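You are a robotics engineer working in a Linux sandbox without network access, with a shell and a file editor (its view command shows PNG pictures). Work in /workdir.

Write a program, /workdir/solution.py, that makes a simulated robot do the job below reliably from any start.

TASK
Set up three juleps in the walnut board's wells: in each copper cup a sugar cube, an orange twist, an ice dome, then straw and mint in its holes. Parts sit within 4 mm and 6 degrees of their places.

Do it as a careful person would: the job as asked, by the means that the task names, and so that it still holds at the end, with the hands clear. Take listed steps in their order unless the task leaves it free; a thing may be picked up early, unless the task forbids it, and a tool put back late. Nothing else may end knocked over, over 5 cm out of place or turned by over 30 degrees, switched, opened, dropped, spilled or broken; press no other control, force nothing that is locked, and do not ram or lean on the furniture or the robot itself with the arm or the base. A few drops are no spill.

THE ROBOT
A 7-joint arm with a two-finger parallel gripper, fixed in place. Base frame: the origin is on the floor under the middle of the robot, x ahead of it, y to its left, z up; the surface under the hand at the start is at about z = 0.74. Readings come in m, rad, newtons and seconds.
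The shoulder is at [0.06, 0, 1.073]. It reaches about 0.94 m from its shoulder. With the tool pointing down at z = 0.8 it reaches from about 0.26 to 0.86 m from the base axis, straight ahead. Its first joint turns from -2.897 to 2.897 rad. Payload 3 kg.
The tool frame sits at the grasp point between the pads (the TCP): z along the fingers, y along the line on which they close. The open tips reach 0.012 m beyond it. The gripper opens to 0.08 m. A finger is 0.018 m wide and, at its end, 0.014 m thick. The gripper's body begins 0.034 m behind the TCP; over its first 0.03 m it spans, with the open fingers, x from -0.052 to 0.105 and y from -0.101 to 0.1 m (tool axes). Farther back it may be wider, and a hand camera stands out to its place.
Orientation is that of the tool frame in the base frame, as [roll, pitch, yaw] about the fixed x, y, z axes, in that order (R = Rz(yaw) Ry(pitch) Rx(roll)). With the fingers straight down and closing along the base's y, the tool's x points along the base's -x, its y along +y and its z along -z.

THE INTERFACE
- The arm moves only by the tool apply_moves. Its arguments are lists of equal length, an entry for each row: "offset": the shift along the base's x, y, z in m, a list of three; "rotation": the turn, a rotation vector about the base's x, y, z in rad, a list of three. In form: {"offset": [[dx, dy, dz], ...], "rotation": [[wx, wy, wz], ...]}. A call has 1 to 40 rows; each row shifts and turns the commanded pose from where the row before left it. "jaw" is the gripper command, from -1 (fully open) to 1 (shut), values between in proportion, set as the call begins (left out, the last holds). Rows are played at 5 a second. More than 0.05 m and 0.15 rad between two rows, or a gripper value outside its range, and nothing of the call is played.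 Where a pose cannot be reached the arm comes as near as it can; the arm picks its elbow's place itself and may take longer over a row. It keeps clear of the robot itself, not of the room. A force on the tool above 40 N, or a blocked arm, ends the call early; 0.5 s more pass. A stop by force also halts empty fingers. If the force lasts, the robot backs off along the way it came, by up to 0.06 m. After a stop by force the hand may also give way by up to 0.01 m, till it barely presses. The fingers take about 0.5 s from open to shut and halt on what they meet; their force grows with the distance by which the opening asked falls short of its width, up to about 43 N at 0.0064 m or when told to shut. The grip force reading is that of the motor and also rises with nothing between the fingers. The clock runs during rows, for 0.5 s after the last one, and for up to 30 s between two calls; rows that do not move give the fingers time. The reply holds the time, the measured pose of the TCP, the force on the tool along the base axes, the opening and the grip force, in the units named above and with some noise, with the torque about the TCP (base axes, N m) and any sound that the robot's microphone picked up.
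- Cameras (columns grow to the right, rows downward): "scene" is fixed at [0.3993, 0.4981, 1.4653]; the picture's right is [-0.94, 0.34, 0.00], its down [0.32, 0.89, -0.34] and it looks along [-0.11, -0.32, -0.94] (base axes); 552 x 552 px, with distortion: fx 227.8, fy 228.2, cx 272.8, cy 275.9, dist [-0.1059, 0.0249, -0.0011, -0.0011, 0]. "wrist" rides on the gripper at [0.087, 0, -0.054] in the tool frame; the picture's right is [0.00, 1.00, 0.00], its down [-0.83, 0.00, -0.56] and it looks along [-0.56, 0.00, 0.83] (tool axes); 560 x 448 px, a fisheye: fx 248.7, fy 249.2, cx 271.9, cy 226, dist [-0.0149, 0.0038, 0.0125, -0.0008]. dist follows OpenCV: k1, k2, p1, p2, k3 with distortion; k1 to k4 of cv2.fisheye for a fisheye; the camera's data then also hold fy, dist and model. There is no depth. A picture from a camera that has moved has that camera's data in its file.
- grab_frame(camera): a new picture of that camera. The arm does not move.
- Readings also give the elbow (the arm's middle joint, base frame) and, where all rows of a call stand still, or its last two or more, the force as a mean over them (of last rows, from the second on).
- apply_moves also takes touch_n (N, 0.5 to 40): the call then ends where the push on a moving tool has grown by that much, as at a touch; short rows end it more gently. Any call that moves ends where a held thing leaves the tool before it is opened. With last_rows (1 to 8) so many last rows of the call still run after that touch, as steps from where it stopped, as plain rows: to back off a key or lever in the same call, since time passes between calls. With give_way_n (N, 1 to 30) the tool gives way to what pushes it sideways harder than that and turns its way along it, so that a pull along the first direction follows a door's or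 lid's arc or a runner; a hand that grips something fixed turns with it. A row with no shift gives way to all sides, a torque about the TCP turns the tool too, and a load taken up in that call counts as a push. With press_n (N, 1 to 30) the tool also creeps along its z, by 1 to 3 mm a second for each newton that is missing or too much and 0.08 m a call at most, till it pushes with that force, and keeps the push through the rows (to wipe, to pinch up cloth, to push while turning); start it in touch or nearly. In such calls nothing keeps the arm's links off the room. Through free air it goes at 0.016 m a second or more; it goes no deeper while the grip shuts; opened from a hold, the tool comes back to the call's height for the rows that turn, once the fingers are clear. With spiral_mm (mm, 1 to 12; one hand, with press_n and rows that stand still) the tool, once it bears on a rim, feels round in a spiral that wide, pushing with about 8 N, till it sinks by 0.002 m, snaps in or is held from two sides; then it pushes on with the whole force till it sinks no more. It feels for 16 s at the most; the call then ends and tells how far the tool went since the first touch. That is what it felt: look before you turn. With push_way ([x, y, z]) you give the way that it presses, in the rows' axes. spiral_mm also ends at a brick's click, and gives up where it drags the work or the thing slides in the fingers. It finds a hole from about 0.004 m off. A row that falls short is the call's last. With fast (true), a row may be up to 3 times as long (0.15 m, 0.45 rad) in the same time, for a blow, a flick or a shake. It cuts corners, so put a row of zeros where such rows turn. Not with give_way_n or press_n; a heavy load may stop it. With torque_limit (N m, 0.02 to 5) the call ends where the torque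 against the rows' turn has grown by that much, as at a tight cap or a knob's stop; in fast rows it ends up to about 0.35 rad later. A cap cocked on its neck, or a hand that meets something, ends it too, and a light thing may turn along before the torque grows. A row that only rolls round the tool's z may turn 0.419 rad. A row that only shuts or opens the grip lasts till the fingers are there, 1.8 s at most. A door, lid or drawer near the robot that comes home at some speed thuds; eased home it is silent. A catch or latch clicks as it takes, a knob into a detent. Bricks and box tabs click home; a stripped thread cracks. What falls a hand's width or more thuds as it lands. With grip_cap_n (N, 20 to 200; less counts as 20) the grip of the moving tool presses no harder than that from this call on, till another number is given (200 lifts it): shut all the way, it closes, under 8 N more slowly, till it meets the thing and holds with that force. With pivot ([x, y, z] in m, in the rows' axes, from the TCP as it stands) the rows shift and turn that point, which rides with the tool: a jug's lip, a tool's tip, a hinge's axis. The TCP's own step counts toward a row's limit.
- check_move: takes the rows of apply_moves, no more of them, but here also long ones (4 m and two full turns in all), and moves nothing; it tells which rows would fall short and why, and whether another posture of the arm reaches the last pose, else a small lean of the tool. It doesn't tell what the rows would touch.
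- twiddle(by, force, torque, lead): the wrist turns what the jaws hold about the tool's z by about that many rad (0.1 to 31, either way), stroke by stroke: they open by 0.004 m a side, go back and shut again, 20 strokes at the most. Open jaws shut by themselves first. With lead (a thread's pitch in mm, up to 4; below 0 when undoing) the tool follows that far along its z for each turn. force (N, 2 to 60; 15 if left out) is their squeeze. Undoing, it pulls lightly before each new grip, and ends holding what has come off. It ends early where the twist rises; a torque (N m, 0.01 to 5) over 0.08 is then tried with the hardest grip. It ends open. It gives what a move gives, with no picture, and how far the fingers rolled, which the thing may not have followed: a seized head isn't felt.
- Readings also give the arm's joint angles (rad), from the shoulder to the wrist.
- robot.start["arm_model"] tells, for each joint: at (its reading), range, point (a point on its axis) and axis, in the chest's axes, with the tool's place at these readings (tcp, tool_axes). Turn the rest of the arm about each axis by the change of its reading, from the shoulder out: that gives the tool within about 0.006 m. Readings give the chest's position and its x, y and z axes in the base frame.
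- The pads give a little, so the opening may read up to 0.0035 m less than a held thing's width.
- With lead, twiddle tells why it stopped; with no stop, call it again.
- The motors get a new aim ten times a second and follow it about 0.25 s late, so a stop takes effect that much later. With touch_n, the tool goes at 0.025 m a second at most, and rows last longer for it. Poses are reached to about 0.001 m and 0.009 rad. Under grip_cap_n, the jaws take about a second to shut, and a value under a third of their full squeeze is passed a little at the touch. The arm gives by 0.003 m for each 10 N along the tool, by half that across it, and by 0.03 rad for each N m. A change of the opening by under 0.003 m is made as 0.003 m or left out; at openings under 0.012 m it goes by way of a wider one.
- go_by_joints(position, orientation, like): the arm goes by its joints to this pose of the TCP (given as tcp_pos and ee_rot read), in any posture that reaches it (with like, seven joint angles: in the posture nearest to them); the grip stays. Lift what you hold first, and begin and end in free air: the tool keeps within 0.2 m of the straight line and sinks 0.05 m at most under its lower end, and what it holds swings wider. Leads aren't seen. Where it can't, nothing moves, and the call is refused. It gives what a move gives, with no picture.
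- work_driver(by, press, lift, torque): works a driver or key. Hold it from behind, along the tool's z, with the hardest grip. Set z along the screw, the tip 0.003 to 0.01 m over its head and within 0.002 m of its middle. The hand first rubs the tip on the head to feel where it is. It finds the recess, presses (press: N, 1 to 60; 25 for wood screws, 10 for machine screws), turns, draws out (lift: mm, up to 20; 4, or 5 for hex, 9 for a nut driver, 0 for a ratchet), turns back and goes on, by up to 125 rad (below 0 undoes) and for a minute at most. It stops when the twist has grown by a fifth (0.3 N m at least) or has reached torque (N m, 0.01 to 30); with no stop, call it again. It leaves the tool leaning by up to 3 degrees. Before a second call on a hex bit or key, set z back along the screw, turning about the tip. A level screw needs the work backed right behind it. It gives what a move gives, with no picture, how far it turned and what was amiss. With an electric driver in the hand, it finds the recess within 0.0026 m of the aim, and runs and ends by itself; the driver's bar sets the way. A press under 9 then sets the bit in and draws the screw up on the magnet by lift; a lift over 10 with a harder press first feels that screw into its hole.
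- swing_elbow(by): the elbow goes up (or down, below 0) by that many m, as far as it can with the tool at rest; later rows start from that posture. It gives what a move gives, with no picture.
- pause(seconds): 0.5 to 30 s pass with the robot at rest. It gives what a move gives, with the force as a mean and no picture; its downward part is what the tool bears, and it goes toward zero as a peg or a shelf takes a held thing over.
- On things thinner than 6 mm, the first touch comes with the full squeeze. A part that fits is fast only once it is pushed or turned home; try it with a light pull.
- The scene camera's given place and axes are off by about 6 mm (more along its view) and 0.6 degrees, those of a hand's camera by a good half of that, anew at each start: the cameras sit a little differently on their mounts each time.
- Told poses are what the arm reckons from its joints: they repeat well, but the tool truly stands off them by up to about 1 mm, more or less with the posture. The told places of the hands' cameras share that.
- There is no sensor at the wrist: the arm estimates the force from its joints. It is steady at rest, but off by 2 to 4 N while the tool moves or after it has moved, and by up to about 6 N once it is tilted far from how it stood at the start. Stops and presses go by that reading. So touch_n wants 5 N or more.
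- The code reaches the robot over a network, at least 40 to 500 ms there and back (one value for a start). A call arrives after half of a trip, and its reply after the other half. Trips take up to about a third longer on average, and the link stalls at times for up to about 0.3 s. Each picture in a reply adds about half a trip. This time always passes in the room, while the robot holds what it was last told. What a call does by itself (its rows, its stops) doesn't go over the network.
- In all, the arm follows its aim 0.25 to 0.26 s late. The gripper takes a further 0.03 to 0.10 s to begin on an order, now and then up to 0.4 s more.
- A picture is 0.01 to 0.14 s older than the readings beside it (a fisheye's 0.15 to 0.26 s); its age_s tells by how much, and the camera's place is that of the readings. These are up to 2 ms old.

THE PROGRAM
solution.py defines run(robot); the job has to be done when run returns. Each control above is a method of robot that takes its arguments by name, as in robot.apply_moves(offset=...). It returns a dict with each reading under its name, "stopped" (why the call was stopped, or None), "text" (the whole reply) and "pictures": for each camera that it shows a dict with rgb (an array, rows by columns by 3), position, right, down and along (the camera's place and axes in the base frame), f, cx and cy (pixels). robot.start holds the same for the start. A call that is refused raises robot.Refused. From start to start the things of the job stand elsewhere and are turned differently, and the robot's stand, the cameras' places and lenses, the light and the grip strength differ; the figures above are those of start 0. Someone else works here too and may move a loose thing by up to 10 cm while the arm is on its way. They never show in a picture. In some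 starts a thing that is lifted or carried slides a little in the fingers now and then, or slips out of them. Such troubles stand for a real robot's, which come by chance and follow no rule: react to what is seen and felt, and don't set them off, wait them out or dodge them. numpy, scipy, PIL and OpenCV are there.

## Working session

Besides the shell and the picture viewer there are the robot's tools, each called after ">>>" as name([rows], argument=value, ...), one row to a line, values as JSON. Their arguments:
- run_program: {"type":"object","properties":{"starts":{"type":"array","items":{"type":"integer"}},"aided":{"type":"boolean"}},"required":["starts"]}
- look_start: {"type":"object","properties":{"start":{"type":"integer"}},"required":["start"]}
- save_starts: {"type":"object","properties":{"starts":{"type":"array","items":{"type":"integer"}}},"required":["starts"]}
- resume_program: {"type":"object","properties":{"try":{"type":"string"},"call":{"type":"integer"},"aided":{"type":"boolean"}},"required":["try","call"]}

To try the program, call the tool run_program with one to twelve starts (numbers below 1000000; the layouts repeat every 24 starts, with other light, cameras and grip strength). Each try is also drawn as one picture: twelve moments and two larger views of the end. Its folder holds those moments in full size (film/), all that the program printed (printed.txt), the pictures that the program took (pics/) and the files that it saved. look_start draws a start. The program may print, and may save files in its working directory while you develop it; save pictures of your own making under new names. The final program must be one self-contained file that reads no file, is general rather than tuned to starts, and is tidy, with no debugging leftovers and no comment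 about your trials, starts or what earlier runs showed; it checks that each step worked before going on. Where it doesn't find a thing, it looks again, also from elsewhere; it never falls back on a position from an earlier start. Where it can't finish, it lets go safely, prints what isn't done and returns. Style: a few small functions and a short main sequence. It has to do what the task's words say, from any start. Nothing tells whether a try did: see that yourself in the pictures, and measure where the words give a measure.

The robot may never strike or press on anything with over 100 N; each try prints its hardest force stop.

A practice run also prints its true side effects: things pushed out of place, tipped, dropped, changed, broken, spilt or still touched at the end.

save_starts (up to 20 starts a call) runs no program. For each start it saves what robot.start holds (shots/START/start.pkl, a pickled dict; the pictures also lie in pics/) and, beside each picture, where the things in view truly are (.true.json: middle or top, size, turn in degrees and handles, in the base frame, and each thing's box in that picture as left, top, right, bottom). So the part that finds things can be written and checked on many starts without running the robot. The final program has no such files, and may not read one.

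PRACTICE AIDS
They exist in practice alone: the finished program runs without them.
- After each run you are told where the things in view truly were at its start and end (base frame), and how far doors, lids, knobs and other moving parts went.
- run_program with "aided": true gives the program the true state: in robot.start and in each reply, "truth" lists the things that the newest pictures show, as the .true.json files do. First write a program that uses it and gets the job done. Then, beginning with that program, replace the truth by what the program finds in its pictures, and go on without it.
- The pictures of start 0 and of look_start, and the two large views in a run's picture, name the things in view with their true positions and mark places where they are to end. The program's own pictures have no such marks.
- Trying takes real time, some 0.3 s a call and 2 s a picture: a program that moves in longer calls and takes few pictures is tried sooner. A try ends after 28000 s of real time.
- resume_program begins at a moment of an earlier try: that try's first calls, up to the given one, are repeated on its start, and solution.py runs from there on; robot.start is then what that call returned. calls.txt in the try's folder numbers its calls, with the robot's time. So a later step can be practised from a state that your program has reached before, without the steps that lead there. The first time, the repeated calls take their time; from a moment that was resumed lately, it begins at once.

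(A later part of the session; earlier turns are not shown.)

```bash
cd /workdir; cat src/i_hand.py src/j_job.py
```

```text
# ------------------------------------------------------------------ moving, looking and gripping

class Trouble(Exception):
    """Something that keeps a step from going as planned."""


class Hand(Arm):
    """The arm with its camera and its load. It keeps clear of what its relief holds."""

    def __init__(self, robot):
        super().__init__(robot)
        self.mount, self.white, self.relief = np.zeros(6), None, None
        self.load = self.held = None

    def shape(self):
        """Points on the hand and its load, in the tool frame."""
        load = [self.held(skin(self.load.kind, 0.004))] if self.load else []
        return np.vstack([hand_skin(self.width)] + load)

    def headroom(self, pose, shape):
        return self.relief.headroom(pose(shape)) if self.relief else 0.0

    def holds(self, kind):
        return self.squeeze > 0.6 and abs(self.width - kind.width) < 0.004

    def go(self, *poses, **options):
        arrived = self.move(*poses, **options)
        if self.load and not self.holds(self.load.kind):
            raise Trouble(f"a {self.load.kind.name} slipped from the fingers")
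        if not arrived:
            raise Trouble("the arm was stopped on its way")

    def within_reach(self, pose):
        """The pose, drawn towards the middle of the arm's range as far as it has to be."""
        way = heading(self.joints.azimuth(pose.p)) * np.sign(0.55 - apart(pose.p, self.joints.shoulder))
        nearer = (pose.shifted(pull * way) for pull in np.arange(0, 0.3, 0.015))
        return next((near for near in nearer if self.joints.solve(near) is not None), pose)

    def travel(self, goal):
        """Goes to a pose, over whatever stands in the way."""
        shape, path = self.shape(), [self.aim] + self.steps(self.aim, goal, 0.015)
        rises = [self.headroom(pose, shape) for pose in path]
        if max(rises) <= 0.001:
            return self.go(goal)
        level = max(pose.p[2] + max(rise, 0.0) for pose, rise in zip(path, rises))
        first, last = (self.within_reach(Pose(at_height(end.p, level), end.R)) for end in (self.aim, goal))
        self.go(first, first, last, last, goal)

    def settle(self, pose, level=0.004, tries=6):
        """Takes up a pose exactly, making up for the play in the joints; tells whether it came level enough."""
        for _ in range(tries):
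            shift, spin = pose.p - self.pose.p, turn_vector(pose.R @ self.pose.R.T)
            if np.abs(shift).max() < 0.0005 and np.hypot(*spin[:2]) < level and abs(spin[2]) < 0.01:
                return True
            self.go(Pose(self.aim.p + 0.7 * shift, turn(0.7 * spin) @ self.aim.R))
        return False

    def frame(self):
        self.go(self.aim, self.aim)
        return self.robot.grab_frame(camera="wrist")["pictures"]["wrist"], self.pose, self.width

    def snap(self):
        return Picture(*self.frame(), self.mount, self.white)

    def aim_lens(self, lens, yaw, tilt=0.0):
        """Takes the camera to a place, or as near as the arm and the things on the counter let it."""
        azimuth, shape = self.joints.azimuth(lens), self.shape()
        yaw = azimuth + np.clip(0.8 + wrap(yaw - azimuth - 0.8), -1.85, 3.45)
        way = heading(azimuth) * np.sign(0.55 - apart(lens, self.joints.shoulder))
        for pull, lean in product(np.arange(0, 0.3, 0.02), (0.0, 0.15, 0.3)):
            R = turn(lean * np.cross(UP, way)) @ facing(yaw, tilt)
            pose = Pose(lens + pull * way - R @ LENS, R)
            pose = pose.shifted(UP * max(self.headroom(pose, shape), 0.0))
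            if self.joints.solve(pose) is not None:
                return self.travel(pose)

    def look(self, lens, yaw, tilt=0.0):
        self.aim_lens(lens, yaw, tilt)
        return self.snap()

    def look_round(self, spot, yaw, height=0.16):
        """Three pictures of a spot from above."""
        return [self.look(spot + turn(yaw * UP) @ (height * np.array([ahead, left, 1.0])), yaw, -0.15)
                for ahead, left in ((-0.35, 0.3), (-0.35, -0.3), (0.1, 0.0))]

    def grip(self, part, grasp):
        """Closes on a part and works out how it sits between the pads."""
        self.open(part.kind.pinch)
        self.go(self.aim)
        if not self.holds(part.kind):
            raise Trouble(f"the fingers missed a {part.kind.name}")
        off = self.pose.inverse() @ part.pose @ grasp
        self.load = part
        self.held = Pose(off.p * [1, 0, 1], turn(turn_vector(off.R) * [0, 1, 0])) @ grasp.inverse()

    def release(self):
        """Lets go, and draws the fingers back."""
        part, self.load = self.load, None
        part.pose = self.pose @ self.held
        self.open(parting(part.kind))
        self.go(self.aim, self.aim.backed(0.04), stride=0.015)


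# ------------------------------------------------------------------ knowing the counter

class Counter:
    """The board, the parts that lie loose, and those that have been put in their places."""

    def __init__(self, hand, middle, far):
        self.hand, self.middle, self.far = hand, middle, far
        self.board, self.loose, self.placed = None, [], [{}, {}, {}]

    def things(self, *but):
        placed = [part for well in self.placed for part in well.values()]
        return [part for part in [self.board, *self.loose, *placed] if part not in but]

    def refresh(self):
        self.hand.relief.stand(self.things(self.hand.load))

    def host(self, kind, well):
        return self.board if kind is CUP else self.placed[well][(DOME if kind in (STRAW, MINT) else CUP).name]

    def seat(self, kind, well):
        host = self.host(kind, well)
        axes = turn((host if host.kind is DOME else self.board).yaw * UP)
        return Pose(host.foot + axes @ (np.array(kind.seat) + [(kind is CUP) * (well - 1) * WELL_PITCH, 0, 0]), axes)

    def note(self, kind, pictures, middle, reach):
        """Replaces what was known of a kind's loose parts round a place by what the pictures show."""
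        placed = [well[kind.name] for well in self.placed if kind.name in well]
        kept = [part for part in self.loose if part.kind is kind and apart(part.middle, middle) >= reach]
        seen = [part.face(self.far - np.pi / 2) if kind in (CUBE, DOME) else part for part in find(kind, pictures, middle, reach)
                if all(np.linalg.norm(part.middle - other.middle) > 0.015 for other in placed + kept)]
        self.loose = [part for part in self.loose if part.kind is not kind] + (seen + kept)[:3 - len(placed)]

    def sweep(self, shift=0.0):
        """Pictures of the whole working area, taken in rows."""
        far, left = heading(self.far), heading(self.far + np.pi / 2)
        rows = ((-0.21, np.linspace(0.32, -0.38, 11), 0.0), (-0.03, np.linspace(-0.38, 0.32, 11), 0.0),
                (0.1, np.linspace(0.26, -0.3, 9), np.pi))
        return [self.hand.look(self.middle + (depth + shift + 0.02 * (-1) ** k) * far + side * left + 1.07 * UP,
                               self.far + yaw, -0.25)
                for depth, sides, yaw in rows for k, side in enumerate(sides)]

    def search(self, kinds, pictures):
        for kind in kinds:
            self.note(kind, pictures, self.middle - 0.1 * heading(self.far) - 0.03 * heading(self.far + np.pi / 2), 0.45)


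def overview(hand, shift):
    """Frames from high over the counter, all round the front of the robot."""
    frames = []
    for azimuth, radius, yaw in ((-0.1, 0.42, 0), (0.15, 0.55, 0.7), (0.4, 0.45, 0), (0.6, 0.58, -0.7),
                                 (0.85, 0.45, 0), (1.05, 0.58, 0.7), (1.35, 0.45, 0)):
        hand.aim_lens(at_height(hand.joints.shoulder, 1.14) + (radius + shift) * heading(azimuth), azimuth + yaw, -0.15)
        frames.append(hand.frame())
    return frames


def survey(hand):
    """Measures the camera's mount, then finds the parts and all that stands round them."""
    for shift in (0.0, 0.06, -0.05):
        frames = overview(hand, shift)
        hand.white = white_of([frame[0] for frame in frames])
        pictures = [Picture(*frame, hand.mount, hand.white) for frame in frames]
        hand.mount = calibrate(pictures)
        domes = np.array([dome.foot for dome in find(DOME, pictures, np.array([0.45, 0.3, 0.0]), 0.55)[:3]])
        if len(domes) >= 2:
            break
    else:
        raise Trouble("the ice domes are nowhere to be seen")
    middle = at_height(domes.mean(0), 0.0)
    row = np.linalg.svd((domes - domes.mean(0))[:, :2])[2][0]
    counter = Counter(hand, middle, bearing(middle) + wrap(bearing(row) + np.pi / 2 - bearing(middle), np.pi))
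    for shift in (0.0, -0.05):
        pictures = counter.sweep(shift)
        boards = find(BOARD, pictures, middle - 0.12 * heading(counter.far), 0.4)
        if boards:
            break
    else:
        raise Trouble("the board is nowhere to be seen")
    counter.board = boards[0].face(counter.far - np.pi / 2)
    counter.search(KINDS[1:], pictures)
    hand.relief = Relief(with_cards(surfaces(pictures), middle, heading(counter.far)), counter.things(), middle)
    return counter


# ------------------------------------------------------------------ the steps

def plan(counter, part, seat, host=None):
    """The cost of taking a part to a seat, the grasp, and the turn of the seat that goes with it."""
    open_host = host if part.kind in (CUBE, TWIST, DOME) else None
    result = Planner(counter.hand.joints, counter.hand.relief).grasp(
        part, seat, counter.things(part), counter.things(part, open_host))
    counter.refresh()
    return result


def look_closely(counter, part, yaw):
    """Measures a loose part from near by; raises Trouble if it isn't where it was."""
    hand, kind = counter.hand, part.kind
    pictures = hand.look_round(part.middle + UP * (0.04 if kind in (CUP, DOME, STRAW) else 0.0), yaw, 0.2 if kind is MINT else 0.16)
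    seen = [other for other in find(kind, pictures, part.middle, 0.02)
            if np.linalg.norm(other.middle - part.middle) < 0.006 and other.way @ part.way > 0.99]
    if not seen:
        counter.note(kind, hand.look_round(at_height(part.middle, COUNTER), yaw, 0.28), part.middle, 0.16)
        raise Trouble(f"a {kind.name} has been moved")
    spin = turn_vector(seen[0].pose.R.T @ part.pose.R)[2]
    part.pose = seen[0].pose.spun(spin - wrap(spin, 2 * np.pi / kind.turns) * (kind.turns != ROUND))


def take(counter, part, grasp):
    hand, goal = counter.hand, part.pose @ grasp
    hand.open(part.kind.opening)
    hand.travel(goal.backed(0.04))
    hand.snap()
    hand.go(goal, touch_n=6)
    hand.settle(goal)
    hand.grip(part, grasp)
    counter.refresh()


def put(counter, seat):
    hand, kind = counter.hand, counter.hand.load.kind
    hand.go(hand.aim.shifted(0.05 * UP), stride=0.02)
    hand.snap()

    def goal():
        return release_pose(kind, seat, hand.held.inverse())

    hover = {CUP.name: 0.025, DOME.name: 0.06, STRAW.name: HOLE_DEPTH + 0.018, MINT.name: 0.04}.get(kind.name, 0.02)
    hand.travel(goal().shifted(hover * UP))
    picture = hand.snap()
    if kind in (STRAW, MINT):
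        stick = fit_held(picture, kind, hand.pose @ hand.held)
        if stick.quality > 0.6:
            hand.held = hand.pose.inverse() @ stick.pose
            seat = Pose(seat.p, turn(swing(stick.way, UP)) @ stick.pose.R)
    hand.settle(goal().shifted((hover - 0.012) * UP))
    hand.feel(hand.aim.shifted((0.012 - hover) * UP))
    hand.settle(goal(), *((0.0007, 25) if kind in (CUBE, TWIST) else (0.004, 0)))
    hand.snap()
    hand.release()


def stand_up(counter, stick, seat):
    """Takes a leaning straw or stalk by its top and stands it upright in the middle of its hole."""
    hand = counter.hand
    hand.relief.stand(counter.things(stick))
    sides = [grasp_on(stick.kind, 0.0, yaw) for yaw in bearing(seat.R[:, 0]) - stick.yaw + np.array([0, np.pi])]
    costs = Planner(hand.joints, hand.relief).costs([stick.pose @ grasp for grasp in sides], hand_skin(stick.kind.opening))
    counter.refresh()
    if costs.min() == np.inf:
        raise Trouble(f"no room to stand a {stick.kind.name} up")
    take(counter, stick, sides[costs.argmin()])
    hand.snap()
    now = hand.pose @ hand.held
    goal = Pose(seat.p, turn(swing(now.R[:, 2], UP)) @ now.R) @ hand.held.inverse()
    hand.go(hand.aim.shifted(0.003 * UP), goal.shifted(0.003 * UP), stride=0.003)
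    hand.settle(goal.shifted(0.002 * UP))
    hand.go(hand.aim.shifted(-0.002 * UP))
    hand.snap()
    hand.release()


def inspect(counter, kind, well):
    """The part as it stands at its seat, or None."""
    hand, seat = counter.hand, counter.seat(kind, well).p
    yaw = hand.joints.split(hand.aim)[1]
    if kind in (STRAW, MINT):
        hand.open(0.06)
        yaws = counter.board.yaw + np.array([0.25, 0.75, 1.25, 1.75]) * np.pi
        yaws = sorted(yaws, key=lambda yaw: wrap(yaw - hand.joints.azimuth(seat) - 0.8))
        stick = fit_planted(kind, [hand.look(seat + 0.195 * UP - 0.1 * heading(yaw), yaw, 0.3) for yaw in yaws], seat)
        return stick if stick.quality > 0.6 else None
    if kind in (CUBE, TWIST):
        rim = counter.placed[well][CUP.name].pose(CUP_HEIGHT * UP)
        pictures = [hand.look(rim + 0.11 * UP + 0.016 * heading(yaw + side), yaw, -0.1) for side in (0.0, 2.1, 4.2)]
    else:
        pictures = hand.look_round(seat + kind.outline[-1][0] * UP, yaw, 0.14)
    return next(iter(find(kind, pictures, seat, 0.025, floor=seat[2])), None)


def in_place(part, seat):
    """Whether a part sits well within 4 mm and 6 degrees of its seat."""
    turned = 0.0 if part.kind.turns == ROUND else wrap(part.yaw - bearing(seat.R[:, 0]), 2 * np.pi / part.kind.turns)
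    return (max(apart(part.foot, seat.p), apart(part.middle, seat.p)) < 0.0033 and abs(part.foot[2] - seat.p[2]) < 0.003
            and np.hypot(turned, np.arccos(part.way[2])) < np.radians(4.5))


def fit(counter, kind, well):
    """Brings a part of a kind to its place at a well."""
    for _ in range(4):
        try:
            seat = counter.seat(kind, well)
            plans = [(*plan(counter, part, seat, counter.host(kind, well)), part) for part in counter.loose if part.kind is kind]
            if not plans:
                counter.search([kind], counter.sweep(-0.03))
                continue
            cost, grasp, spin, part = min(plans, key=lambda option: option[0])
            if grasp is None:
                print("no grasp")
                return
            counter.hand.open(max(kind.opening, 0.05))
            look_closely(counter, part, counter.hand.joints.split(part.pose @ grasp)[1])
            take(counter, part, grasp)
            put(counter, seat.spun(spin))
            counter.loose.remove(part)
            part.pose = seat
            counter.placed[well][kind.name] = part
            counter.refresh()
            for _ in range(4):
                seen = inspect(counter, kind, well)
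                if seen:
                    part.pose = seen.face(counter.board.yaw).pose if kind is DOME else seen.pose
                    counter.refresh()
                if not seen or in_place(seen, seat) or kind not in (STRAW, MINT):
                    return
                stand_up(counter, part, seat)
            return
        except Trouble as trouble:
            print(trouble)
            hand = counter.hand
            if hand.load:
                hand.snap = lambda: None
                part, hand.load = hand.load, None
                del hand.snap
                hand.snap()
                counter.note(kind, hand.look_round(at_height(hand.pose.p, COUNTER), hand.joints.split(hand.aim)[1], 0.3), hand.pose.p, 0.2)
            counter.refresh()


def run(robot):
    hand = Hand(robot)
    counter = survey(hand)
    for kind in (CUP, CUBE, TWIST, DOME):
        for well in (2, 1, 0):
            fit(counter, kind, well)
    for well in (2, 1, 0):
        for kind in (STRAW, MINT):
            fit(counter, kind, well)
    hand.travel(Pose(at_height(counter.board.foot, 1.1), facing(counter.far)))
    hand.snap()
```

```bash
cd /workdir; cat src/c_pic.py src/e_find.py
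```

```text
# ------------------------------------------------------------------ pictures

class Picture:
    """A picture of the hand camera, with the mapping between its pixels and the room."""

    def __init__(self, data, tool, width, mount, white):
        self.rgb = np.asarray(data["rgb"], np.float32)
        self.gray = (self.rgb / white).mean(2).astype(np.float32)
        tones = np.log(cv2.GaussianBlur(self.rgb, (0, 0), 0.6) / white + 0.04).astype(np.float32)
        self.light, self.red, self.blue = tones.mean(2), tones[..., 0] - tones[..., 1], tones[..., 2] - tones[..., 1]
        self.tool, self.width = tool, width
        self.told_place = np.array(data["position"], float)
        self.told_axes = Rotation.from_matrix([data["right"], data["down"], data["along"]]).as_matrix()
        self.K = np.array([[data["f"], 0, data["cx"]], [0, data["fy"], data["cy"]], [0, 0, 1.0]])
        self.dist = np.array(data["dist"], float)
        self.remount(mount)
        self.free = self.free_pixels()

    def remount(self, mount):
        """Applies the camera's measured offset from its told place: a turn and a shift in its own axes."""
        self.axes = turn(mount[:3]) @ self.told_axes
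        self.place = self.told_place + mount[3:] @ self.told_axes

    def pixels(self, points):
        v = (points - self.place) @ self.axes.T
        r = np.hypot(v[..., 0], v[..., 1]) + 1e-9
        a = np.arctan2(r, v[..., 2])
        a2, k = a * a, self.dist
        scale = a * (1 + a2 * (k[0] + a2 * (k[1] + a2 * (k[2] + a2 * k[3])))) / r
        scale = np.where(a < 1.4, scale, 10 / r)
        return v[..., :2] * scale[..., None] * self.K.diagonal()[:2] + self.K[:2, 2]

    def own_rays(self, pixels):
        flat = cv2.fisheye.undistortPoints(np.array(pixels, float).reshape(-1, 1, 2), self.K, self.dist)
        return unit(np.c_[flat.reshape(-1, 2), np.ones(len(flat))]).reshape(np.shape(pixels)[:-1] + (3,))

    def rays(self, pixels):
        return self.own_rays(pixels) @ self.axes

    def on_level(self, pixels, z):
        rays = self.rays(pixels)
        return self.place + rays * (z - self.place[2]) / np.minimum(rays[..., 2:], -1e-3)

    def cover(self, mask, points):
        """Clears the pixels behind a convex body."""
        outline = cv2.convexHull(np.round(self.pixels(np.asarray(points))).astype(np.int32))
        cv2.fillConvexPoly(mask, outline, 0)

    def free_pixels(self):
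        """The pixels that show the room: inside the lens circle and not hidden by the hand."""
        rows, columns = np.indices(self.rgb.shape[:2])
        radius = np.hypot(columns - self.K[0, 2], rows - self.K[1, 2])
        mask = (radius < 1.08 * self.K[0, 0]).astype(np.uint8)
        edge = self.pixels(self.tool([[0.021, y, -0.030] for y in np.linspace(-0.14, 0.14, 29)]))
        mask[rows > np.interp(columns, edge[:, 0], edge[:, 1])] = 0
        for side in (-1, 1):
            for part in ([(0.014, -0.002, 0.016), (-0.012, -0.002, 0.018)],
                         [(-0.004, -0.002, 0.016), (-0.024, 0.002, 0.028), (-0.036, 0.002, 0.028)]):
                self.cover(mask, self.tool([[x, side * (self.width / 2 + y), z] for z, *ys in part
                                                 for y in ys for x in (-0.012, 0.012)]))
        mask[[0, -1]] = mask[:, [0, -1]] = 0
        return mask

    def sample(self, image, points):
        """The values of one of this picture's layers where the points show."""
        return self.at(image, self.pixels(points))

    def view_of(self, points):
        """Where the points show, and how much this picture counts there."""
        pixels, offset = self.pixels(points), self.place - points
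        square = (offset ** 2).sum(-1)
        return pixels, self.at(self.free, pixels) * np.maximum(offset[..., 2], 0.0) ** 2 / square ** 2

    @staticmethod
    def at(image, pixels):
        flat = pixels.reshape(-1, 2).astype(np.float32)
        padded = np.resize(flat, (-(-len(flat) // 256), 256, 2))
        values = cv2.remap(image, padded, None, cv2.INTER_LINEAR)
        return values.reshape((-1,) + image.shape[2:])[:len(flat)].reshape(pixels.shape[:-1] + image.shape[2:])


class Grid:
    """Square cells over a patch of the counter."""

    def __init__(self, middle, reach, cell):
        self.cell = cell
        self.size = 2 * int(round(reach / cell)) + 1
        self.corner = np.array(middle[:2]) - cell * (self.size // 2)

    def points(self, z):
        rows, columns = np.indices((self.size, self.size))
        return self.place(np.stack([columns, rows], -1), z)

    def place(self, cells, z):
        flat = self.corner + np.asarray(cells) * self.cell
        return np.concatenate([flat, np.broadcast_to(z, flat.shape[:-1])[..., None]], -1)

    def cells(self, points):
        return (np.asarray(points)[..., :2] - self.corner) / self.cell

    def mean(self, image, inside, reach, yaw=0.0):
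        """The mean of an image round each cell, over the offsets x, y (turned by yaw) where inside(x, y) holds."""
        count = int(reach / self.cell) + 1
        y, x = np.mgrid[-count:count + 1, -count:count + 1] * self.cell
        mask = inside(np.cos(yaw) * x + np.sin(yaw) * y, np.cos(yaw) * y - np.sin(yaw) * x).astype(np.float32)
        return cv2.filter2D(image, -1, mask / mask.sum())

    def ring(self, image, inner, outer):
        return self.mean(image, lambda x, y: (np.hypot(x, y) >= inner) & (np.hypot(x, y) <= outer), outer)

    def box(self, image, yaw, length, width):
        return self.mean(image, lambda x, y: (abs(x) <= length) & (abs(y) <= width), np.hypot(length, width), yaw)

    def best(self, score, yaws, z):
        """The top value, place and yaw of a score that depends on a yaw."""
        scores = np.array([score(yaw) for yaw in yaws])
        k, row, column = np.unravel_index(scores.argmax(), scores.shape)
        return scores.max(), self.place([column, row], z), yaws[k]

    def peaks(self, score, least, spacing, z, most=12):
        """The places of a score's local maxima, the highest first."""
        top = ndimage.maximum_filter(score, int(2 * spacing / self.cell) + 1)
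        cells = np.argwhere((score >= top) & (score > least))
        cells = cells[np.argsort(-score[tuple(cells.T)])]
        return [self.place(cell[::-1], z) for cell in cells[:most]]


def blend(pictures, layers, points):
    """The mean over the pictures of what their layers show at the points."""
    total = weights = 0.0
    for picture, layer in zip(pictures, layers):
        pixels, weight = picture.view_of(points)
        values = picture.at(layer, pixels)
        total = total + values * (weight[..., None] if layer.ndim == 3 else weight)
        weights = weights + weight
    return (total / ((weights[..., None] if layers[0].ndim == 3 else weights) + 1e-3)).astype(np.float32)


# ------------------------------------------------------------------ finding things by their edges

def steepest(profiles, span):
    """Where each profile rises most steeply, and by how much per metre."""
    slope = ndimage.gaussian_filter1d(profiles, 1.5, order=1, mode="nearest") / (span[1] - span[0])
    rows, best = np.arange(len(slope)), np.clip(slope.argmax(1), 1, len(span) - 2)
    before, top, after = slope[rows, best - 1], slope[rows, best], slope[rows, best + 1]
    shift = np.clip(0.5 * (before - after) / np.minimum(before - 2 * top + after, -1e-9), -1, 1)
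    return span[best] + shift * (span[1] - span[0]), top


def fit_outline(pictures, outline, guess, slack, reaches=(0.005, 0.0025), shows=None):
    """Fits an outline's figures to dark-to-bright edges; tells the share of the outline that was met.

    outline(figures) gives level edges as points, each with the direction to its brighter side.
    """
    figures = guess = np.array(guess, float)
    slack = np.array(slack)
    for reach in reaches:
        points, normals = outline(figures)
        span, marks = np.linspace(-reach, reach, 21), []
        for picture in pictures:
            pixels, weight = picture.view_of(points[:, None] + span[:, None] * normals[:, None])
            offset, rise = steepest(picture.at(picture.gray, pixels), span)
            weight = weight.min(1) * (shows(picture, points, normals) if shows else 1.0)
            marks += [np.c_[np.arange(len(points)), np.tile(picture.place, (len(points), 1)),
                            points + offset[:, None] * normals, weight, rise][weight > 0]]
        marks = np.vstack(marks)
        if len(marks) < 12:
            return guess, 0.0
        index, lens, spot, clear = marks[:, 0].astype(int), marks[:, 1:4], marks[:, 4:7], ramp(marks[:, 8], 4, 20)
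        weight = marks[:, 7] / marks[:, 7].max()

        def gaps(figures):
            points, normals = (part[index] for part in outline(figures))
            met = lens + (spot - lens) * ((points[:, 2] - lens[:, 2]) / (spot[:, 2] - lens[:, 2]))[:, None]
            return ((met - points) * normals).sum(1) / 0.0005

        def misfit(figures):
            gap = gaps(figures)
            return np.r_[np.sqrt(weight * clear) * gap / (1 + gap ** 2) ** 0.35, (figures - guess) / slack]

        figures = least_squares(misfit, figures, x_scale=slack, max_nfev=30).x
    return figures, np.average(clear * (np.abs(gaps(figures)) < 2), weights=weight)


def rectangle(half_length, half_width, step):
    """Points round a rectangle, short of its corners, with their outward directions."""
    points, normals = [], []
    for side in (-1, 1):
        for t in np.linspace(-0.75, 0.75, max(int(1.5 * half_length / step), 5)):
            points.append([t * half_length, side * half_width, 0.0])
            normals.append([0.0, side, 0.0])
        for t in np.linspace(-0.75, 0.75, max(int(1.5 * half_width / step), 5)):
            points.append([side * half_length, t * half_width, 0.0])
            normals.append([side, 0.0, 0.0])
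    return np.array(points), np.array(normals)


def far_side(picture, points, normals):
    """Tells which edges of a top face stand free against what lies behind them."""
    return ((points - picture.place) * normals).sum(1) > 0.0


def fit_board(pictures, middle, yaw):
    points, normals = rectangle(*BOARD_SIZE[:2], 0.004)
    sides, ways = len(points), circle(36)
    points = np.vstack([points] + [ways * WELL_RADIUS + [k * WELL_PITCH, 0, 0] for k in (-1, 0, 1)])
    normals = np.vstack([normals, ways, ways, ways])
    well = np.arange(len(points)) >= sides

    def outline(f):
        grown = points + normals * np.where(well, f[4], f[3])[:, None]
        return grown @ turn(f[2] * UP).T + [f[0], f[1], COUNTER + BOARD_SIZE[2]], normals @ turn(f[2] * UP).T

    f, share = fit_outline(pictures, outline, [*middle[:2], yaw, 0, 0], [0.01, 0.01, 0.1, 1e-4, 1e-4],
                           (0.008, 0.004, 0.0025), lambda *edge: far_side(*edge) | well)
    return Part(BOARD, at_height(f, COUNTER), f[2], quality=share)


def find_boards(pictures, middle, reach):
    grid, (length, width, height) = Grid(middle, reach + BOARD_SIZE[0], 0.003), BOARD_SIZE
    walnut = blend(pictures, [ramp(p.red, 0.07, 0.15) * ramp(p.light, -0.15, -0.35) * ramp(p.blue, -0.42, -0.28)
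                              for p in pictures], grid.points(COUNTER + height))
    score, middle, yaw = grid.best(
        lambda yaw: 3 * grid.box(walnut, yaw, length, width) - 2 * grid.box(walnut, yaw, length + 0.01, width + 0.01),
        np.radians(np.arange(0, 180, 2)), COUNTER)
    return sure([fit_board(pictures, middle, yaw)] if score > 0.6 else [], 0.35)


def sure(parts, least):
    """The parts that were seen well enough, the best first, each once."""
    kept = []
    for part in sorted(parts, key=lambda part: -part.quality):
        if part.quality >= least and all(np.linalg.norm(part.middle - other.middle) > 0.008 for other in kept):
            kept.append(part)
    return kept


def fit_cup(pictures, rim):
    ways = circle(48)
    f, share = fit_outline(pictures, lambda f: (f[:3] + ways * f[3], ways), [*rim, CUP_MOUTH],
                           [0.01, 0.01, 0.002, 0.0003])
    return Part(CUP, f[:3] - CUP_HEIGHT * UP, quality=share)


def find_cups(pictures, middle, reach, floor=COUNTER):
    grid = Grid(middle, reach + 0.035, 0.002)
    inside = blend(pictures, [ramp(p.light, -0.7, -1.4) * ramp(p.red - p.blue, 0.0, 0.2) for p in pictures],
                   grid.points(floor + CUP_HEIGHT))
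    score = grid.ring(inside, 0.019, 0.026) - grid.ring(inside, 0.030, 0.035)
    return sure([fit_cup(pictures, rim) for rim in grid.peaks(score, 0.3, 0.03, floor + CUP_HEIGHT)], 0.5)


def fit_dome(pictures, middle, yaw):
    ways, side = np.tile(circle(20), (2, 1)), np.repeat([-1.0, 1.0], 20)
    slope = np.outer(0.45 * side * ways[:, 0], UP)

    def outline(f):
        points = np.outer(side * HOLE_OFFSET, [1, 0, 0]) + (ways - slope) * f[4]
        return points @ turn(f[3] * UP).T + f[:3], ways @ turn(f[3] * UP).T

    f, share = fit_outline(pictures, outline, [*middle, yaw, HOLE_RADIUS], [0.005, 0.005, 0.002, 0.3, 0.0003],
                           (0.003, 0.002))
    return Part(DOME, f[:3] - HOLE_HEIGHT * UP, f[3], quality=share)


def find_domes(pictures, middle, reach, floor=COUNTER + FLOOR):
    grid, z = Grid(middle, reach + 0.022, 0.0012), floor + HOLE_HEIGHT
    gray, cool = cv2.split(blend(pictures, [np.dstack([p.gray, p.blue - p.red]) for p in pictures], grid.points(z)))
    around = grid.ring(gray, 0.006, 0.009)
    score = (1 - grid.ring(gray, 0.0, 0.0035) / (around + 0.05)) * ramp(around, 0.35, 0.6)
    holes = grid.peaks(score * ramp(grid.ring(cool, 0.006, 0.009), 0.02, 0.1), 0.15, 0.006, z)
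    return sure([fit_dome(pictures, (a + b) / 2, bearing(b - a)) for i, a in enumerate(holes) for b in holes[:i]
                 if abs(apart(a, b) - 2 * HOLE_OFFSET) < 0.004], 0.7)


def fit_cube(pictures, top):
    grid, half = Grid(top, 0.02, 0.0005), CUBE_SIDE / 2
    gray = blend(pictures, [p.gray for p in pictures], grid.points(top[2]))
    _, top, yaw = grid.best(lambda yaw: grid.box(gray, yaw, half, half) - grid.box(gray, yaw, 0.01, 0.01),
                            np.radians(np.arange(0, 90, 5)), top[2])
    points, normals = rectangle(half, half, 0.001)

    def outline(f):
        return (points + normals * f[4]) @ turn(f[3] * UP).T + f[:3], -normals @ turn(f[3] * UP).T

    f, share = fit_outline(pictures, outline, [*top, yaw, 0.0], [0.003, 0.003, 0.0005, 0.2, 0.0003], (0.002, 0.0015),
                           lambda picture, points, normals: np.where(far_side(picture, points, -normals), 1.0, 0.3))
    return Part(CUBE, f[:3] - CUBE_SIDE * UP, f[3], quality=share)


def find_cubes(pictures, middle, reach, floor=COUNTER + FLOOR):
    grid = Grid(middle, reach + 0.017, 0.0012)
    white = blend(pictures, [np.minimum(p.gray, 1.1) * ramp(p.red - p.blue, 0.3, 0.15) for p in pictures],
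                  grid.points(floor + CUBE_SIDE))
    score = grid.ring(white, 0.0, 0.006) - grid.ring(white, 0.012, 0.017)
    return sure([fit_cube(pictures, top) for top in grid.peaks(score, 0.25, 0.008, floor + CUBE_SIDE)], 0.72)


def peel(picture):
    return ramp(picture.red, 0.15, 0.4) * ramp(picture.blue, -0.15, -0.5)


def fit_twist(pictures, top):
    grid = Grid(top, 0.022, 0.0005)
    orange = blend(pictures, [peel(p) * np.minimum(p.gray / 0.5, 1.2) for p in pictures], grid.points(top[2]))

    def bands(x, y):
        return (abs(y) < 0.0075) & (abs(abs(x + 0.21 * y) - 0.005) < 0.0042)

    def beside(x, y):
        return (abs(y) < 0.011) & (abs(x + 0.21 * y) < 0.013) & ~bands(x, y)

    score, top, yaw = grid.best(
        lambda yaw: grid.mean(orange, bands, 0.015, yaw) - grid.mean(orange, beside, 0.019, yaw),
        np.radians(np.arange(0, 180, 3)), top[2])
    tails = [top + side * turn(yaw * UP) @ [0.011, 0.003, 0.0] - 0.008 * UP for side in (1, -1)]
    pale = blend(pictures, [p.gray * ramp(p.blue, 0.0, -0.15) * (1 - peel(p)) for p in pictures], np.array(tails))
    yaw += np.pi * (pale[1] > pale[0])
    return Part(TWIST, top + 0.0012 * heading(yaw) - TWIST_TOP * UP, yaw, quality=score)


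def find_twists(pictures, middle, reach, floor=COUNTER + FLOOR):
    grid = Grid(middle, reach + 0.018, 0.0012)
    orange = blend(pictures, [peel(p) for p in pictures], grid.points(floor + TWIST_TOP))
    score = grid.ring(orange, 0.0, 0.007) - 1.5 * grid.ring(orange, 0.014, 0.018)
    return sure([fit_twist(pictures, top) for top in grid.peaks(score, 0.5, 0.008, floor + TWIST_TOP)], 0.45)
```

```bash
cd /workdir; cat src/f_stick.py src/h_plan.py
```

```text
# ------------------------------------------------------------------ finding straws and stalks

def leaf(picture):
    return ramp(np.minimum(-1.5 * picture.red - 0.6 * picture.blue, -0.9 * picture.blue + 0.05), 0.08, 0.32)


def soot(picture):
    return ramp(picture.light, -0.6, -1.3) * ramp(picture.red, 0.3, 0.15)


def thin(layer):
    """What is left of a layer without its broad patches."""
    return cv2.morphologyEx(layer, cv2.MORPH_TOPHAT, cv2.getStructuringElement(cv2.MORPH_ELLIPSE, (19, 19)))


def agreed_points(pictures, layers, middle, reach):
    """Points in the room on which the marked pixels of several pictures agree."""
    rng, cloud, levels = np.random.default_rng(0), [], COUNTER + np.arange(0.001, 0.14, 0.002)
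    wide = [cv2.dilate(layer, np.ones((2, 2))) for layer in layers]
    for picture, layer in zip(pictures, layers):
        smooth = cv2.GaussianBlur(layer, (0, 0), 1.5)
        crest = (smooth >= cv2.dilate(smooth, np.ones((1, 3)))) | (smooth >= cv2.dilate(smooth, np.ones((3, 1))))
        pixels = np.argwhere(crest & (layer > 0.5) & (picture.free > 0))[:, ::-1]
        if len(pixels):
            ground = picture.on_level(pixels, COUNTER + 0.03)
            pixels = pixels[np.maximum(np.abs(ground - middle)[:, :2].max(1) - reach,
                                       np.linalg.norm(ground - picture.place, axis=1) - 0.5) < 0.03]
        if len(pixels):
            pixels = rng.permutation(pixels)[:700]
            rays = picture.rays(pixels)[:, None]
            points = picture.place + rays * (levels[:, None] - picture.place[2]) / rays[..., 2:]
            others = [k for k, other in enumerate(pictures) if other is not picture]
            support = blend([pictures[k] for k in others], [wide[k] for k in others], points)
            cloud.append(points[np.arange(len(points)), support.argmax(1)][support.max(1) > 0.45])
    return np.vstack(cloud + [np.zeros((0, 3))])


def straight_runs(cloud, most=8):
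    """Stretches of a stick's length that a cloud covers well, as their middle and direction."""
    rng, runs = np.random.default_rng(0), []
    if len(cloud):
        cloud = cloud[np.unique(np.round(cloud / 0.002), axis=0, return_index=True)[1]]
    while len(cloud) > 10 and len(runs) < most:
        best = (0, None)
        for a in cloud[rng.integers(len(cloud), size=150)]:
            near = cloud[np.linalg.norm(cloud - a, axis=1) < 0.1] - a
            ways = unit(rng.permutation(near[np.linalg.norm(near, axis=1) > 0.03])[:30])
            along = ways @ near.T
            close = (near ** 2).sum(1) - along ** 2 < 0.0025 ** 2
            for k in np.argsort(-close.sum(1))[:6]:
                covered = len(np.unique(np.round(along[k, close[k]] / 0.004)))
                if covered > best[0]:
                    best = (covered, near[close[k]] + a)
        if best[0] < 9:
            break
        middle = best[1].mean(0)
        way = np.linalg.svd(best[1] - middle, full_matrices=False)[2][0]
        runs.append((middle, way))
        along = (cloud - middle) @ way
        cloud = cloud[(np.linalg.norm(cloud - middle - np.outer(along, way), axis=1) > 0.007) | (abs(along) > 0.1)]
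    return runs


def fit_line(pictures, layers, start, end, radius):
    """Fits a stretch of a stick to the stripes that it makes in the pictures; tells the share that was met."""
    share = 0.0
    for reach in (0.005, 0.003):
        way, steps = unit(end - start), np.linspace(0, 1, 24)[:, None]
        points, span, marks = start + steps * (end - start), np.arange(-40, 41) * (reach + 2 * radius) / 40, []
        stripe = np.where(np.abs(span) < radius, 1.0, -1.0)[np.abs(span) < 2 * radius]
        for picture, layer in zip(pictures, layers):
            across = unit(np.cross(way, points - picture.place))
            pixels, weight = picture.view_of(points[:, None] + span[:, None] * across[:, None])
            slant = np.linalg.norm(np.cross(way, unit(points - picture.place)), axis=1)
            match = ndimage.correlate1d(picture.at(layer, pixels), 2 * stripe / len(stripe), mode="nearest")
            match[:, np.abs(span) > reach] = -1.0
            crest = np.maximum(match - 0.7 * match.max(1, keepdims=True), 0.0) + 1e-9
            spot = points + across * (crest @ span / crest.sum(1))[:, None]
            normal = unit(np.cross(way, spot - picture.place))
            marks.append(np.c_[steps, normal, (normal * spot).sum(1), weight.min(1) * slant ** 2, match.max(1)])
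        marks = np.vstack(marks)
        step, normal, level = marks[:, :1], marks[:, 1:4], marks[:, 4]
        weight, clear = marks[:, 5] / (marks[:, 5].max() + 1e-9), ramp(marks[:, 6], 0.15, 0.45)
        rows = np.c_[(1 - step) * normal, step * normal]
        ends = prior = np.r_[start, end]
        for _ in range(8):
            gap = (rows @ ends - level) / 0.0006
            trust = weight * clear / (1 + gap ** 2)
            ends = prior + np.linalg.solve((rows.T * trust) @ rows + 0.01 * np.eye(6), (rows.T * trust) @ (level - rows @ prior))
        start, end = ends[:3], ends[3:]
        share = (weight * clear * (np.abs(gap) < 2)).sum() / (weight.sum() + 1e-9)
    return start, end, share


def line_end(pictures, layers, guess, way, reach):
    """Where a stripe that runs along way stops, near the guess, and how sharply."""
    span = np.arange(-reach, reach, 0.0004)
    profile = blend(pictures, layers, guess + np.outer(span, way))
    drop = -ndimage.gaussian_filter1d(profile, 5.0, order=1, mode="nearest")
    return guess + span[drop.argmax()] * way, drop.max() * 12.5


def fit_mint(pictures, middle, way):
    """The stalk whose stem runs through middle."""
    layers, span = [leaf(p) for p in pictures], np.arange(-0.11, 0.11, 0.002)
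    line = middle + np.outer(span, way)
    green = [ramp(-1.5 * p.red - 0.6 * p.blue, 0.12, 0.3) for p in pictures]
    bulk = ndimage.gaussian_filter1d(blend(pictures, green, line[:, None] + ring_round(way, 0.007)).mean(1), 2.5)
    core, options = blend(pictures, layers, line), []
    for side in (1, -1):
        behind = side * (span[:, None] - span)
        stem = (behind > 0.015) & (behind < CROWN)
        score = np.minimum(bulk, 0.6) + 0.2 * bulk + (stem * (core - bulk)).sum(1) / 47
        options.append((score.max(), side, score.argmax()))
    _, side, at = max(options)
    low, high, share = fit_line(pictures, layers, line[at] - 0.1 * side * way, line[at] - 0.022 * side * way, STEM_RADIUS)
    way = unit(high - low)
    foot, sharp = line_end(pictures, layers, low - 0.011 * way, -way, 0.008)
    if sharp < 0.3:
        foot = low + (0.1 - CROWN) * way
    return Part(MINT, foot, bearing(way), way, quality=share * (bulk[at] > 0.3))


def find_mint(pictures, middle, reach):
    cloud = agreed_points(pictures, [thin(leaf(p)) for p in pictures], middle, reach + 0.06)
    return sure([fit_mint(pictures, *run) for run in straight_runs(cloud)], 0.42)


def fit_straw(pictures, middle, way):
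    """The straw that runs through middle, measured from its upper end."""
    layers, way = [soot(p) for p in pictures], way * np.sign(way[2] + 1e-9)
    low, high, _ = fit_line(pictures, layers, middle - 0.025 * way, middle + 0.025 * way, STRAW_RADIUS)
    way = unit(high - low)
    line = (low + high) / 2 + np.outer(np.arange(-0.02, 0.11, 0.002), way)
    stripe = blend(pictures, layers, line) - blend(pictures, layers, line[:, None] + ring_round(way, 0.009)).mean(1)
    top = line[np.argmax(np.cumsum(stripe - 0.25))]
    low, high, share = fit_line(pictures, layers, top - 0.08 * way, top - 0.008 * way, STRAW_RADIUS)
    way = unit(high - low)
    top, _ = line_end(pictures, layers, high + 0.008 * way, way, 0.012)
    foot = top - STICK * way
    if way[2] > 0.95 and abs(foot[2] - COUNTER - 0.012) < 0.014:
        return Part(STRAW, foot + (COUNTER + 0.006 - foot[2]) * way, way=way, quality=share)
    return Part(STRAW, foot, way=way, quality=0.0)


def find_straws(pictures, middle, reach):
    cloud = agreed_points(pictures, [thin(soot(p)) for p in pictures], middle, reach)
    return sure([fit_straw(pictures, *run) for run in straight_runs(cloud)], 0.6)


def stain(kind, picture):
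    return leaf(picture) if kind is MINT else soot(picture)


def fit_planted(kind, pictures, seat):
    """The straw or stalk that stands in a dome's hole."""
    layers = [stain(kind, picture) for picture in pictures]
    rises = np.linspace(0.006, 0.034 if kind is MINT else 0.062, 8)[:, None]
    trials = np.stack(np.meshgrid(*[np.linspace(-1, 1, count) for count in (7, 7, 1, 13, 13, 1)]), -1).reshape(-1, 1, 6)
    lines = seat + HOLE_DEPTH * UP + trials[..., :3] * [0.0045, 0.0045, 0] + rises * (UP + trials[..., 3:] * [0.16, 0.16, 0])
    line = lines[blend(pictures, [cv2.GaussianBlur(layer, (0, 0), 2) for layer in layers], lines).mean(1).argmax()]
    low, high, share = fit_line(pictures, layers, line[0], line[-1], kind.outline[0][1])
    way = unit(high - low)
    return Part(kind, low + way * (seat[2] - low[2]) / way[2], way=way, quality=share)


def fit_held(picture, kind, pose):
    """The straw or stalk that hangs from the fingers about at this pose, measured by its free end."""
    layers = [stain(kind, picture)]
    low, high, share = fit_line([picture], layers, pose(0.008 * UP), pose((kind.grip - 0.03) * UP), kind.outline[0][1])
    way = unit(high - low)
    end, sharp = line_end([picture], layers, low - 0.008 * way, -way, 0.02)
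    top, ray = high + 0.03 * way - picture.place, unit(end - picture.place)
    foot = picture.place + ray * (ray @ top + np.sqrt(max((ray @ top) ** 2 - top @ top + kind.grip ** 2, 0.0)))
    stick = Part(kind, foot, quality=share * (sharp > 0.3))
    stick.pose = Pose(foot, turn(swing(pose.R[:, 2], picture.place + top - foot)) @ pose.R)
    return stick


FINDERS = {BOARD.name: find_boards, CUP.name: find_cups, CUBE.name: find_cubes, TWIST.name: find_twists,
           DOME.name: find_domes, STRAW.name: find_straws, MINT.name: find_mint}


def find(kind, pictures, middle, reach, **where):
    """The things of a kind that the pictures show within reach of a place, the best seen first."""
    return [part for part in FINDERS[kind.name](pictures, middle, reach, **where) if apart(part.middle, middle) < reach]


# ------------------------------------------------------------------ choosing a grip

def tips(pose):
    """The corners of the fingertips, seen along the line on which they close."""
    return pose([[-PAD[0], 0, FINGERTIP], [PAD[0], 0, FINGERTIP]])


def grasp_on(kind, tilt, yaw):
    """The tool's pose in a part's frame. A stalk's leaves are taken near the fingertips, which then clear the counter."""
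    return Pose(kind.grip * UP, facing(yaw, tilt)).backed(0.004 if kind is MINT else 0.0)


def crown_grasps(stalk):
    """Tool poses that take a lying stalk by its leaves from any side, with the fingers beside its stem."""
    crown, poses = stalk.pose(CROWN * UP), []
    for yaw in np.arange(ROUND) * 2 * np.pi / ROUND:
        across, along = -stalk.way @ heading(yaw), abs(stalk.way @ heading(yaw + np.pi / 2)) + 1e-6
        aside = max(0.0, PAD[0] + 0.002 + (STEM_RADIUS - np.hypot(0.010 * along, 0.016 * across) * abs(across)) / along)
        for tilt in (0.0, 0.25, -0.25, 0.5, -0.5):
            pose = Pose(crown - np.sign(across) * aside * heading(yaw), facing(yaw, tilt))
            poses.append(pose.shifted(UP * (crown[2] - 0.011 - tips(pose)[:, 2].min())))
    return poses


def parting(kind):
    """The opening that lets go of a part."""
    return kind.opening if kind in (CUP, DOME, MINT) else kind.width + 0.005


def release_pose(kind, seat, grasp):
    """The tool's pose for letting go of a part over its seat, the fingertips just clear of the cup or the straw."""
    pose = seat @ grasp
    if kind in (CUP, STRAW):
        return pose
    top = seat.p[2] + (STICK + 0.003 if kind is MINT else CUP_HEIGHT - kind.seat[2] + 0.0015)
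    return pose.shifted(UP * (top - tips(pose)[:, 2].min()))


def sight_line(grasp):
    """Points between the camera and the foot of a held stick, in the tool frame."""
    return np.linspace(LENS, grasp.inverse()(0.03 * UP), 40)[:-4]


class Planner:
    """Weighs tool poses by the room round the hand and by the arm's reach."""
    LIMIT = 9.0

    def __init__(self, joints, relief):
        self.joints, self.relief = joints, relief

    def cost(self, pose, hand):
        lean = np.arccos(np.clip(-pose.R[2, 2], -1, 1))
        if lean > 1.55:
            return np.inf
        return max(self.relief.fine(pose(hand)), self.relief.fine(pose.backed(0.04)(hand))) + 0.3 * lean ** 2

    def reaches(self, pose):
        inward = -0.02 * heading(self.joints.azimuth(pose.p))
        return all(self.joints.solve(near) is not None
                   for near in (pose, pose.backed(0.04), pose.shifted(0.05 * UP), pose.shifted(0.12 * UP + inward)))

    def costs(self, poses, hand, within=4.0):
        """The cost of each pose; those out of reach, and those much worse than the best, count as impossible."""
        costs, best = np.array([self.cost(pose, hand) for pose in poses]), np.inf
        for k in np.argsort(costs):
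            if costs[k] < min(self.LIMIT, best + within) and self.reaches(poses[k]):
                best = min(best, costs[k])
            else:
                costs[k] = np.inf
        return costs

    def best(self, poses, opening):
        """The least cost among the poses, and the pose that has it."""
        costs = self.costs(poses, hand_skin(opening), 0.0)
        return costs.min(), poses[costs.argmin()]

    def grasp(self, part, seat, at_pick, at_seat):
        """The cost of the best way to take a part to its seat, the grasp, and the seat's turn that goes with it,
        given what else stands about at either end."""
        kind, best = part.kind, (np.inf, None, 0.0)
        yaws = np.arange(kind.sides) * 2 * np.pi / kind.sides
        spin = np.abs(wrap(yaws[:, None] - yaws))
        alike = np.abs(wrap(spin, 2 * np.pi / kind.turns)) < 1e-6
        turning = np.where(alike, 0.0 if kind.turns == ROUND else 2.0 * (spin > 0.1), np.inf)
        grasps = [[grasp_on(kind, tilt, yaw) for yaw in yaws] for tilt in kind.tilts]
        self.relief.stand(at_pick)
        picks = [self.costs([part.pose @ grasp for grasp in row], hand_skin(kind.opening)) + 0.1 * rank
                 for rank, row in enumerate(grasps)]
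        self.relief.stand(at_seat)
        for row, pick in zip(grasps, picks):
            if pick.min() < best[0]:
                hand = np.vstack([hand_skin(parting(kind))] + [sight_line(row[0])] * (kind is MINT))
                total = pick[:, None] + turning + self.costs([release_pose(kind, seat, g) for g in row], hand)
                i, j = np.unravel_index(total.argmin(), total.shape)
                if total[i, j] < best[0]:
                    best = total[i, j], row[i], yaws[j] - yaws[i]
        return best
```

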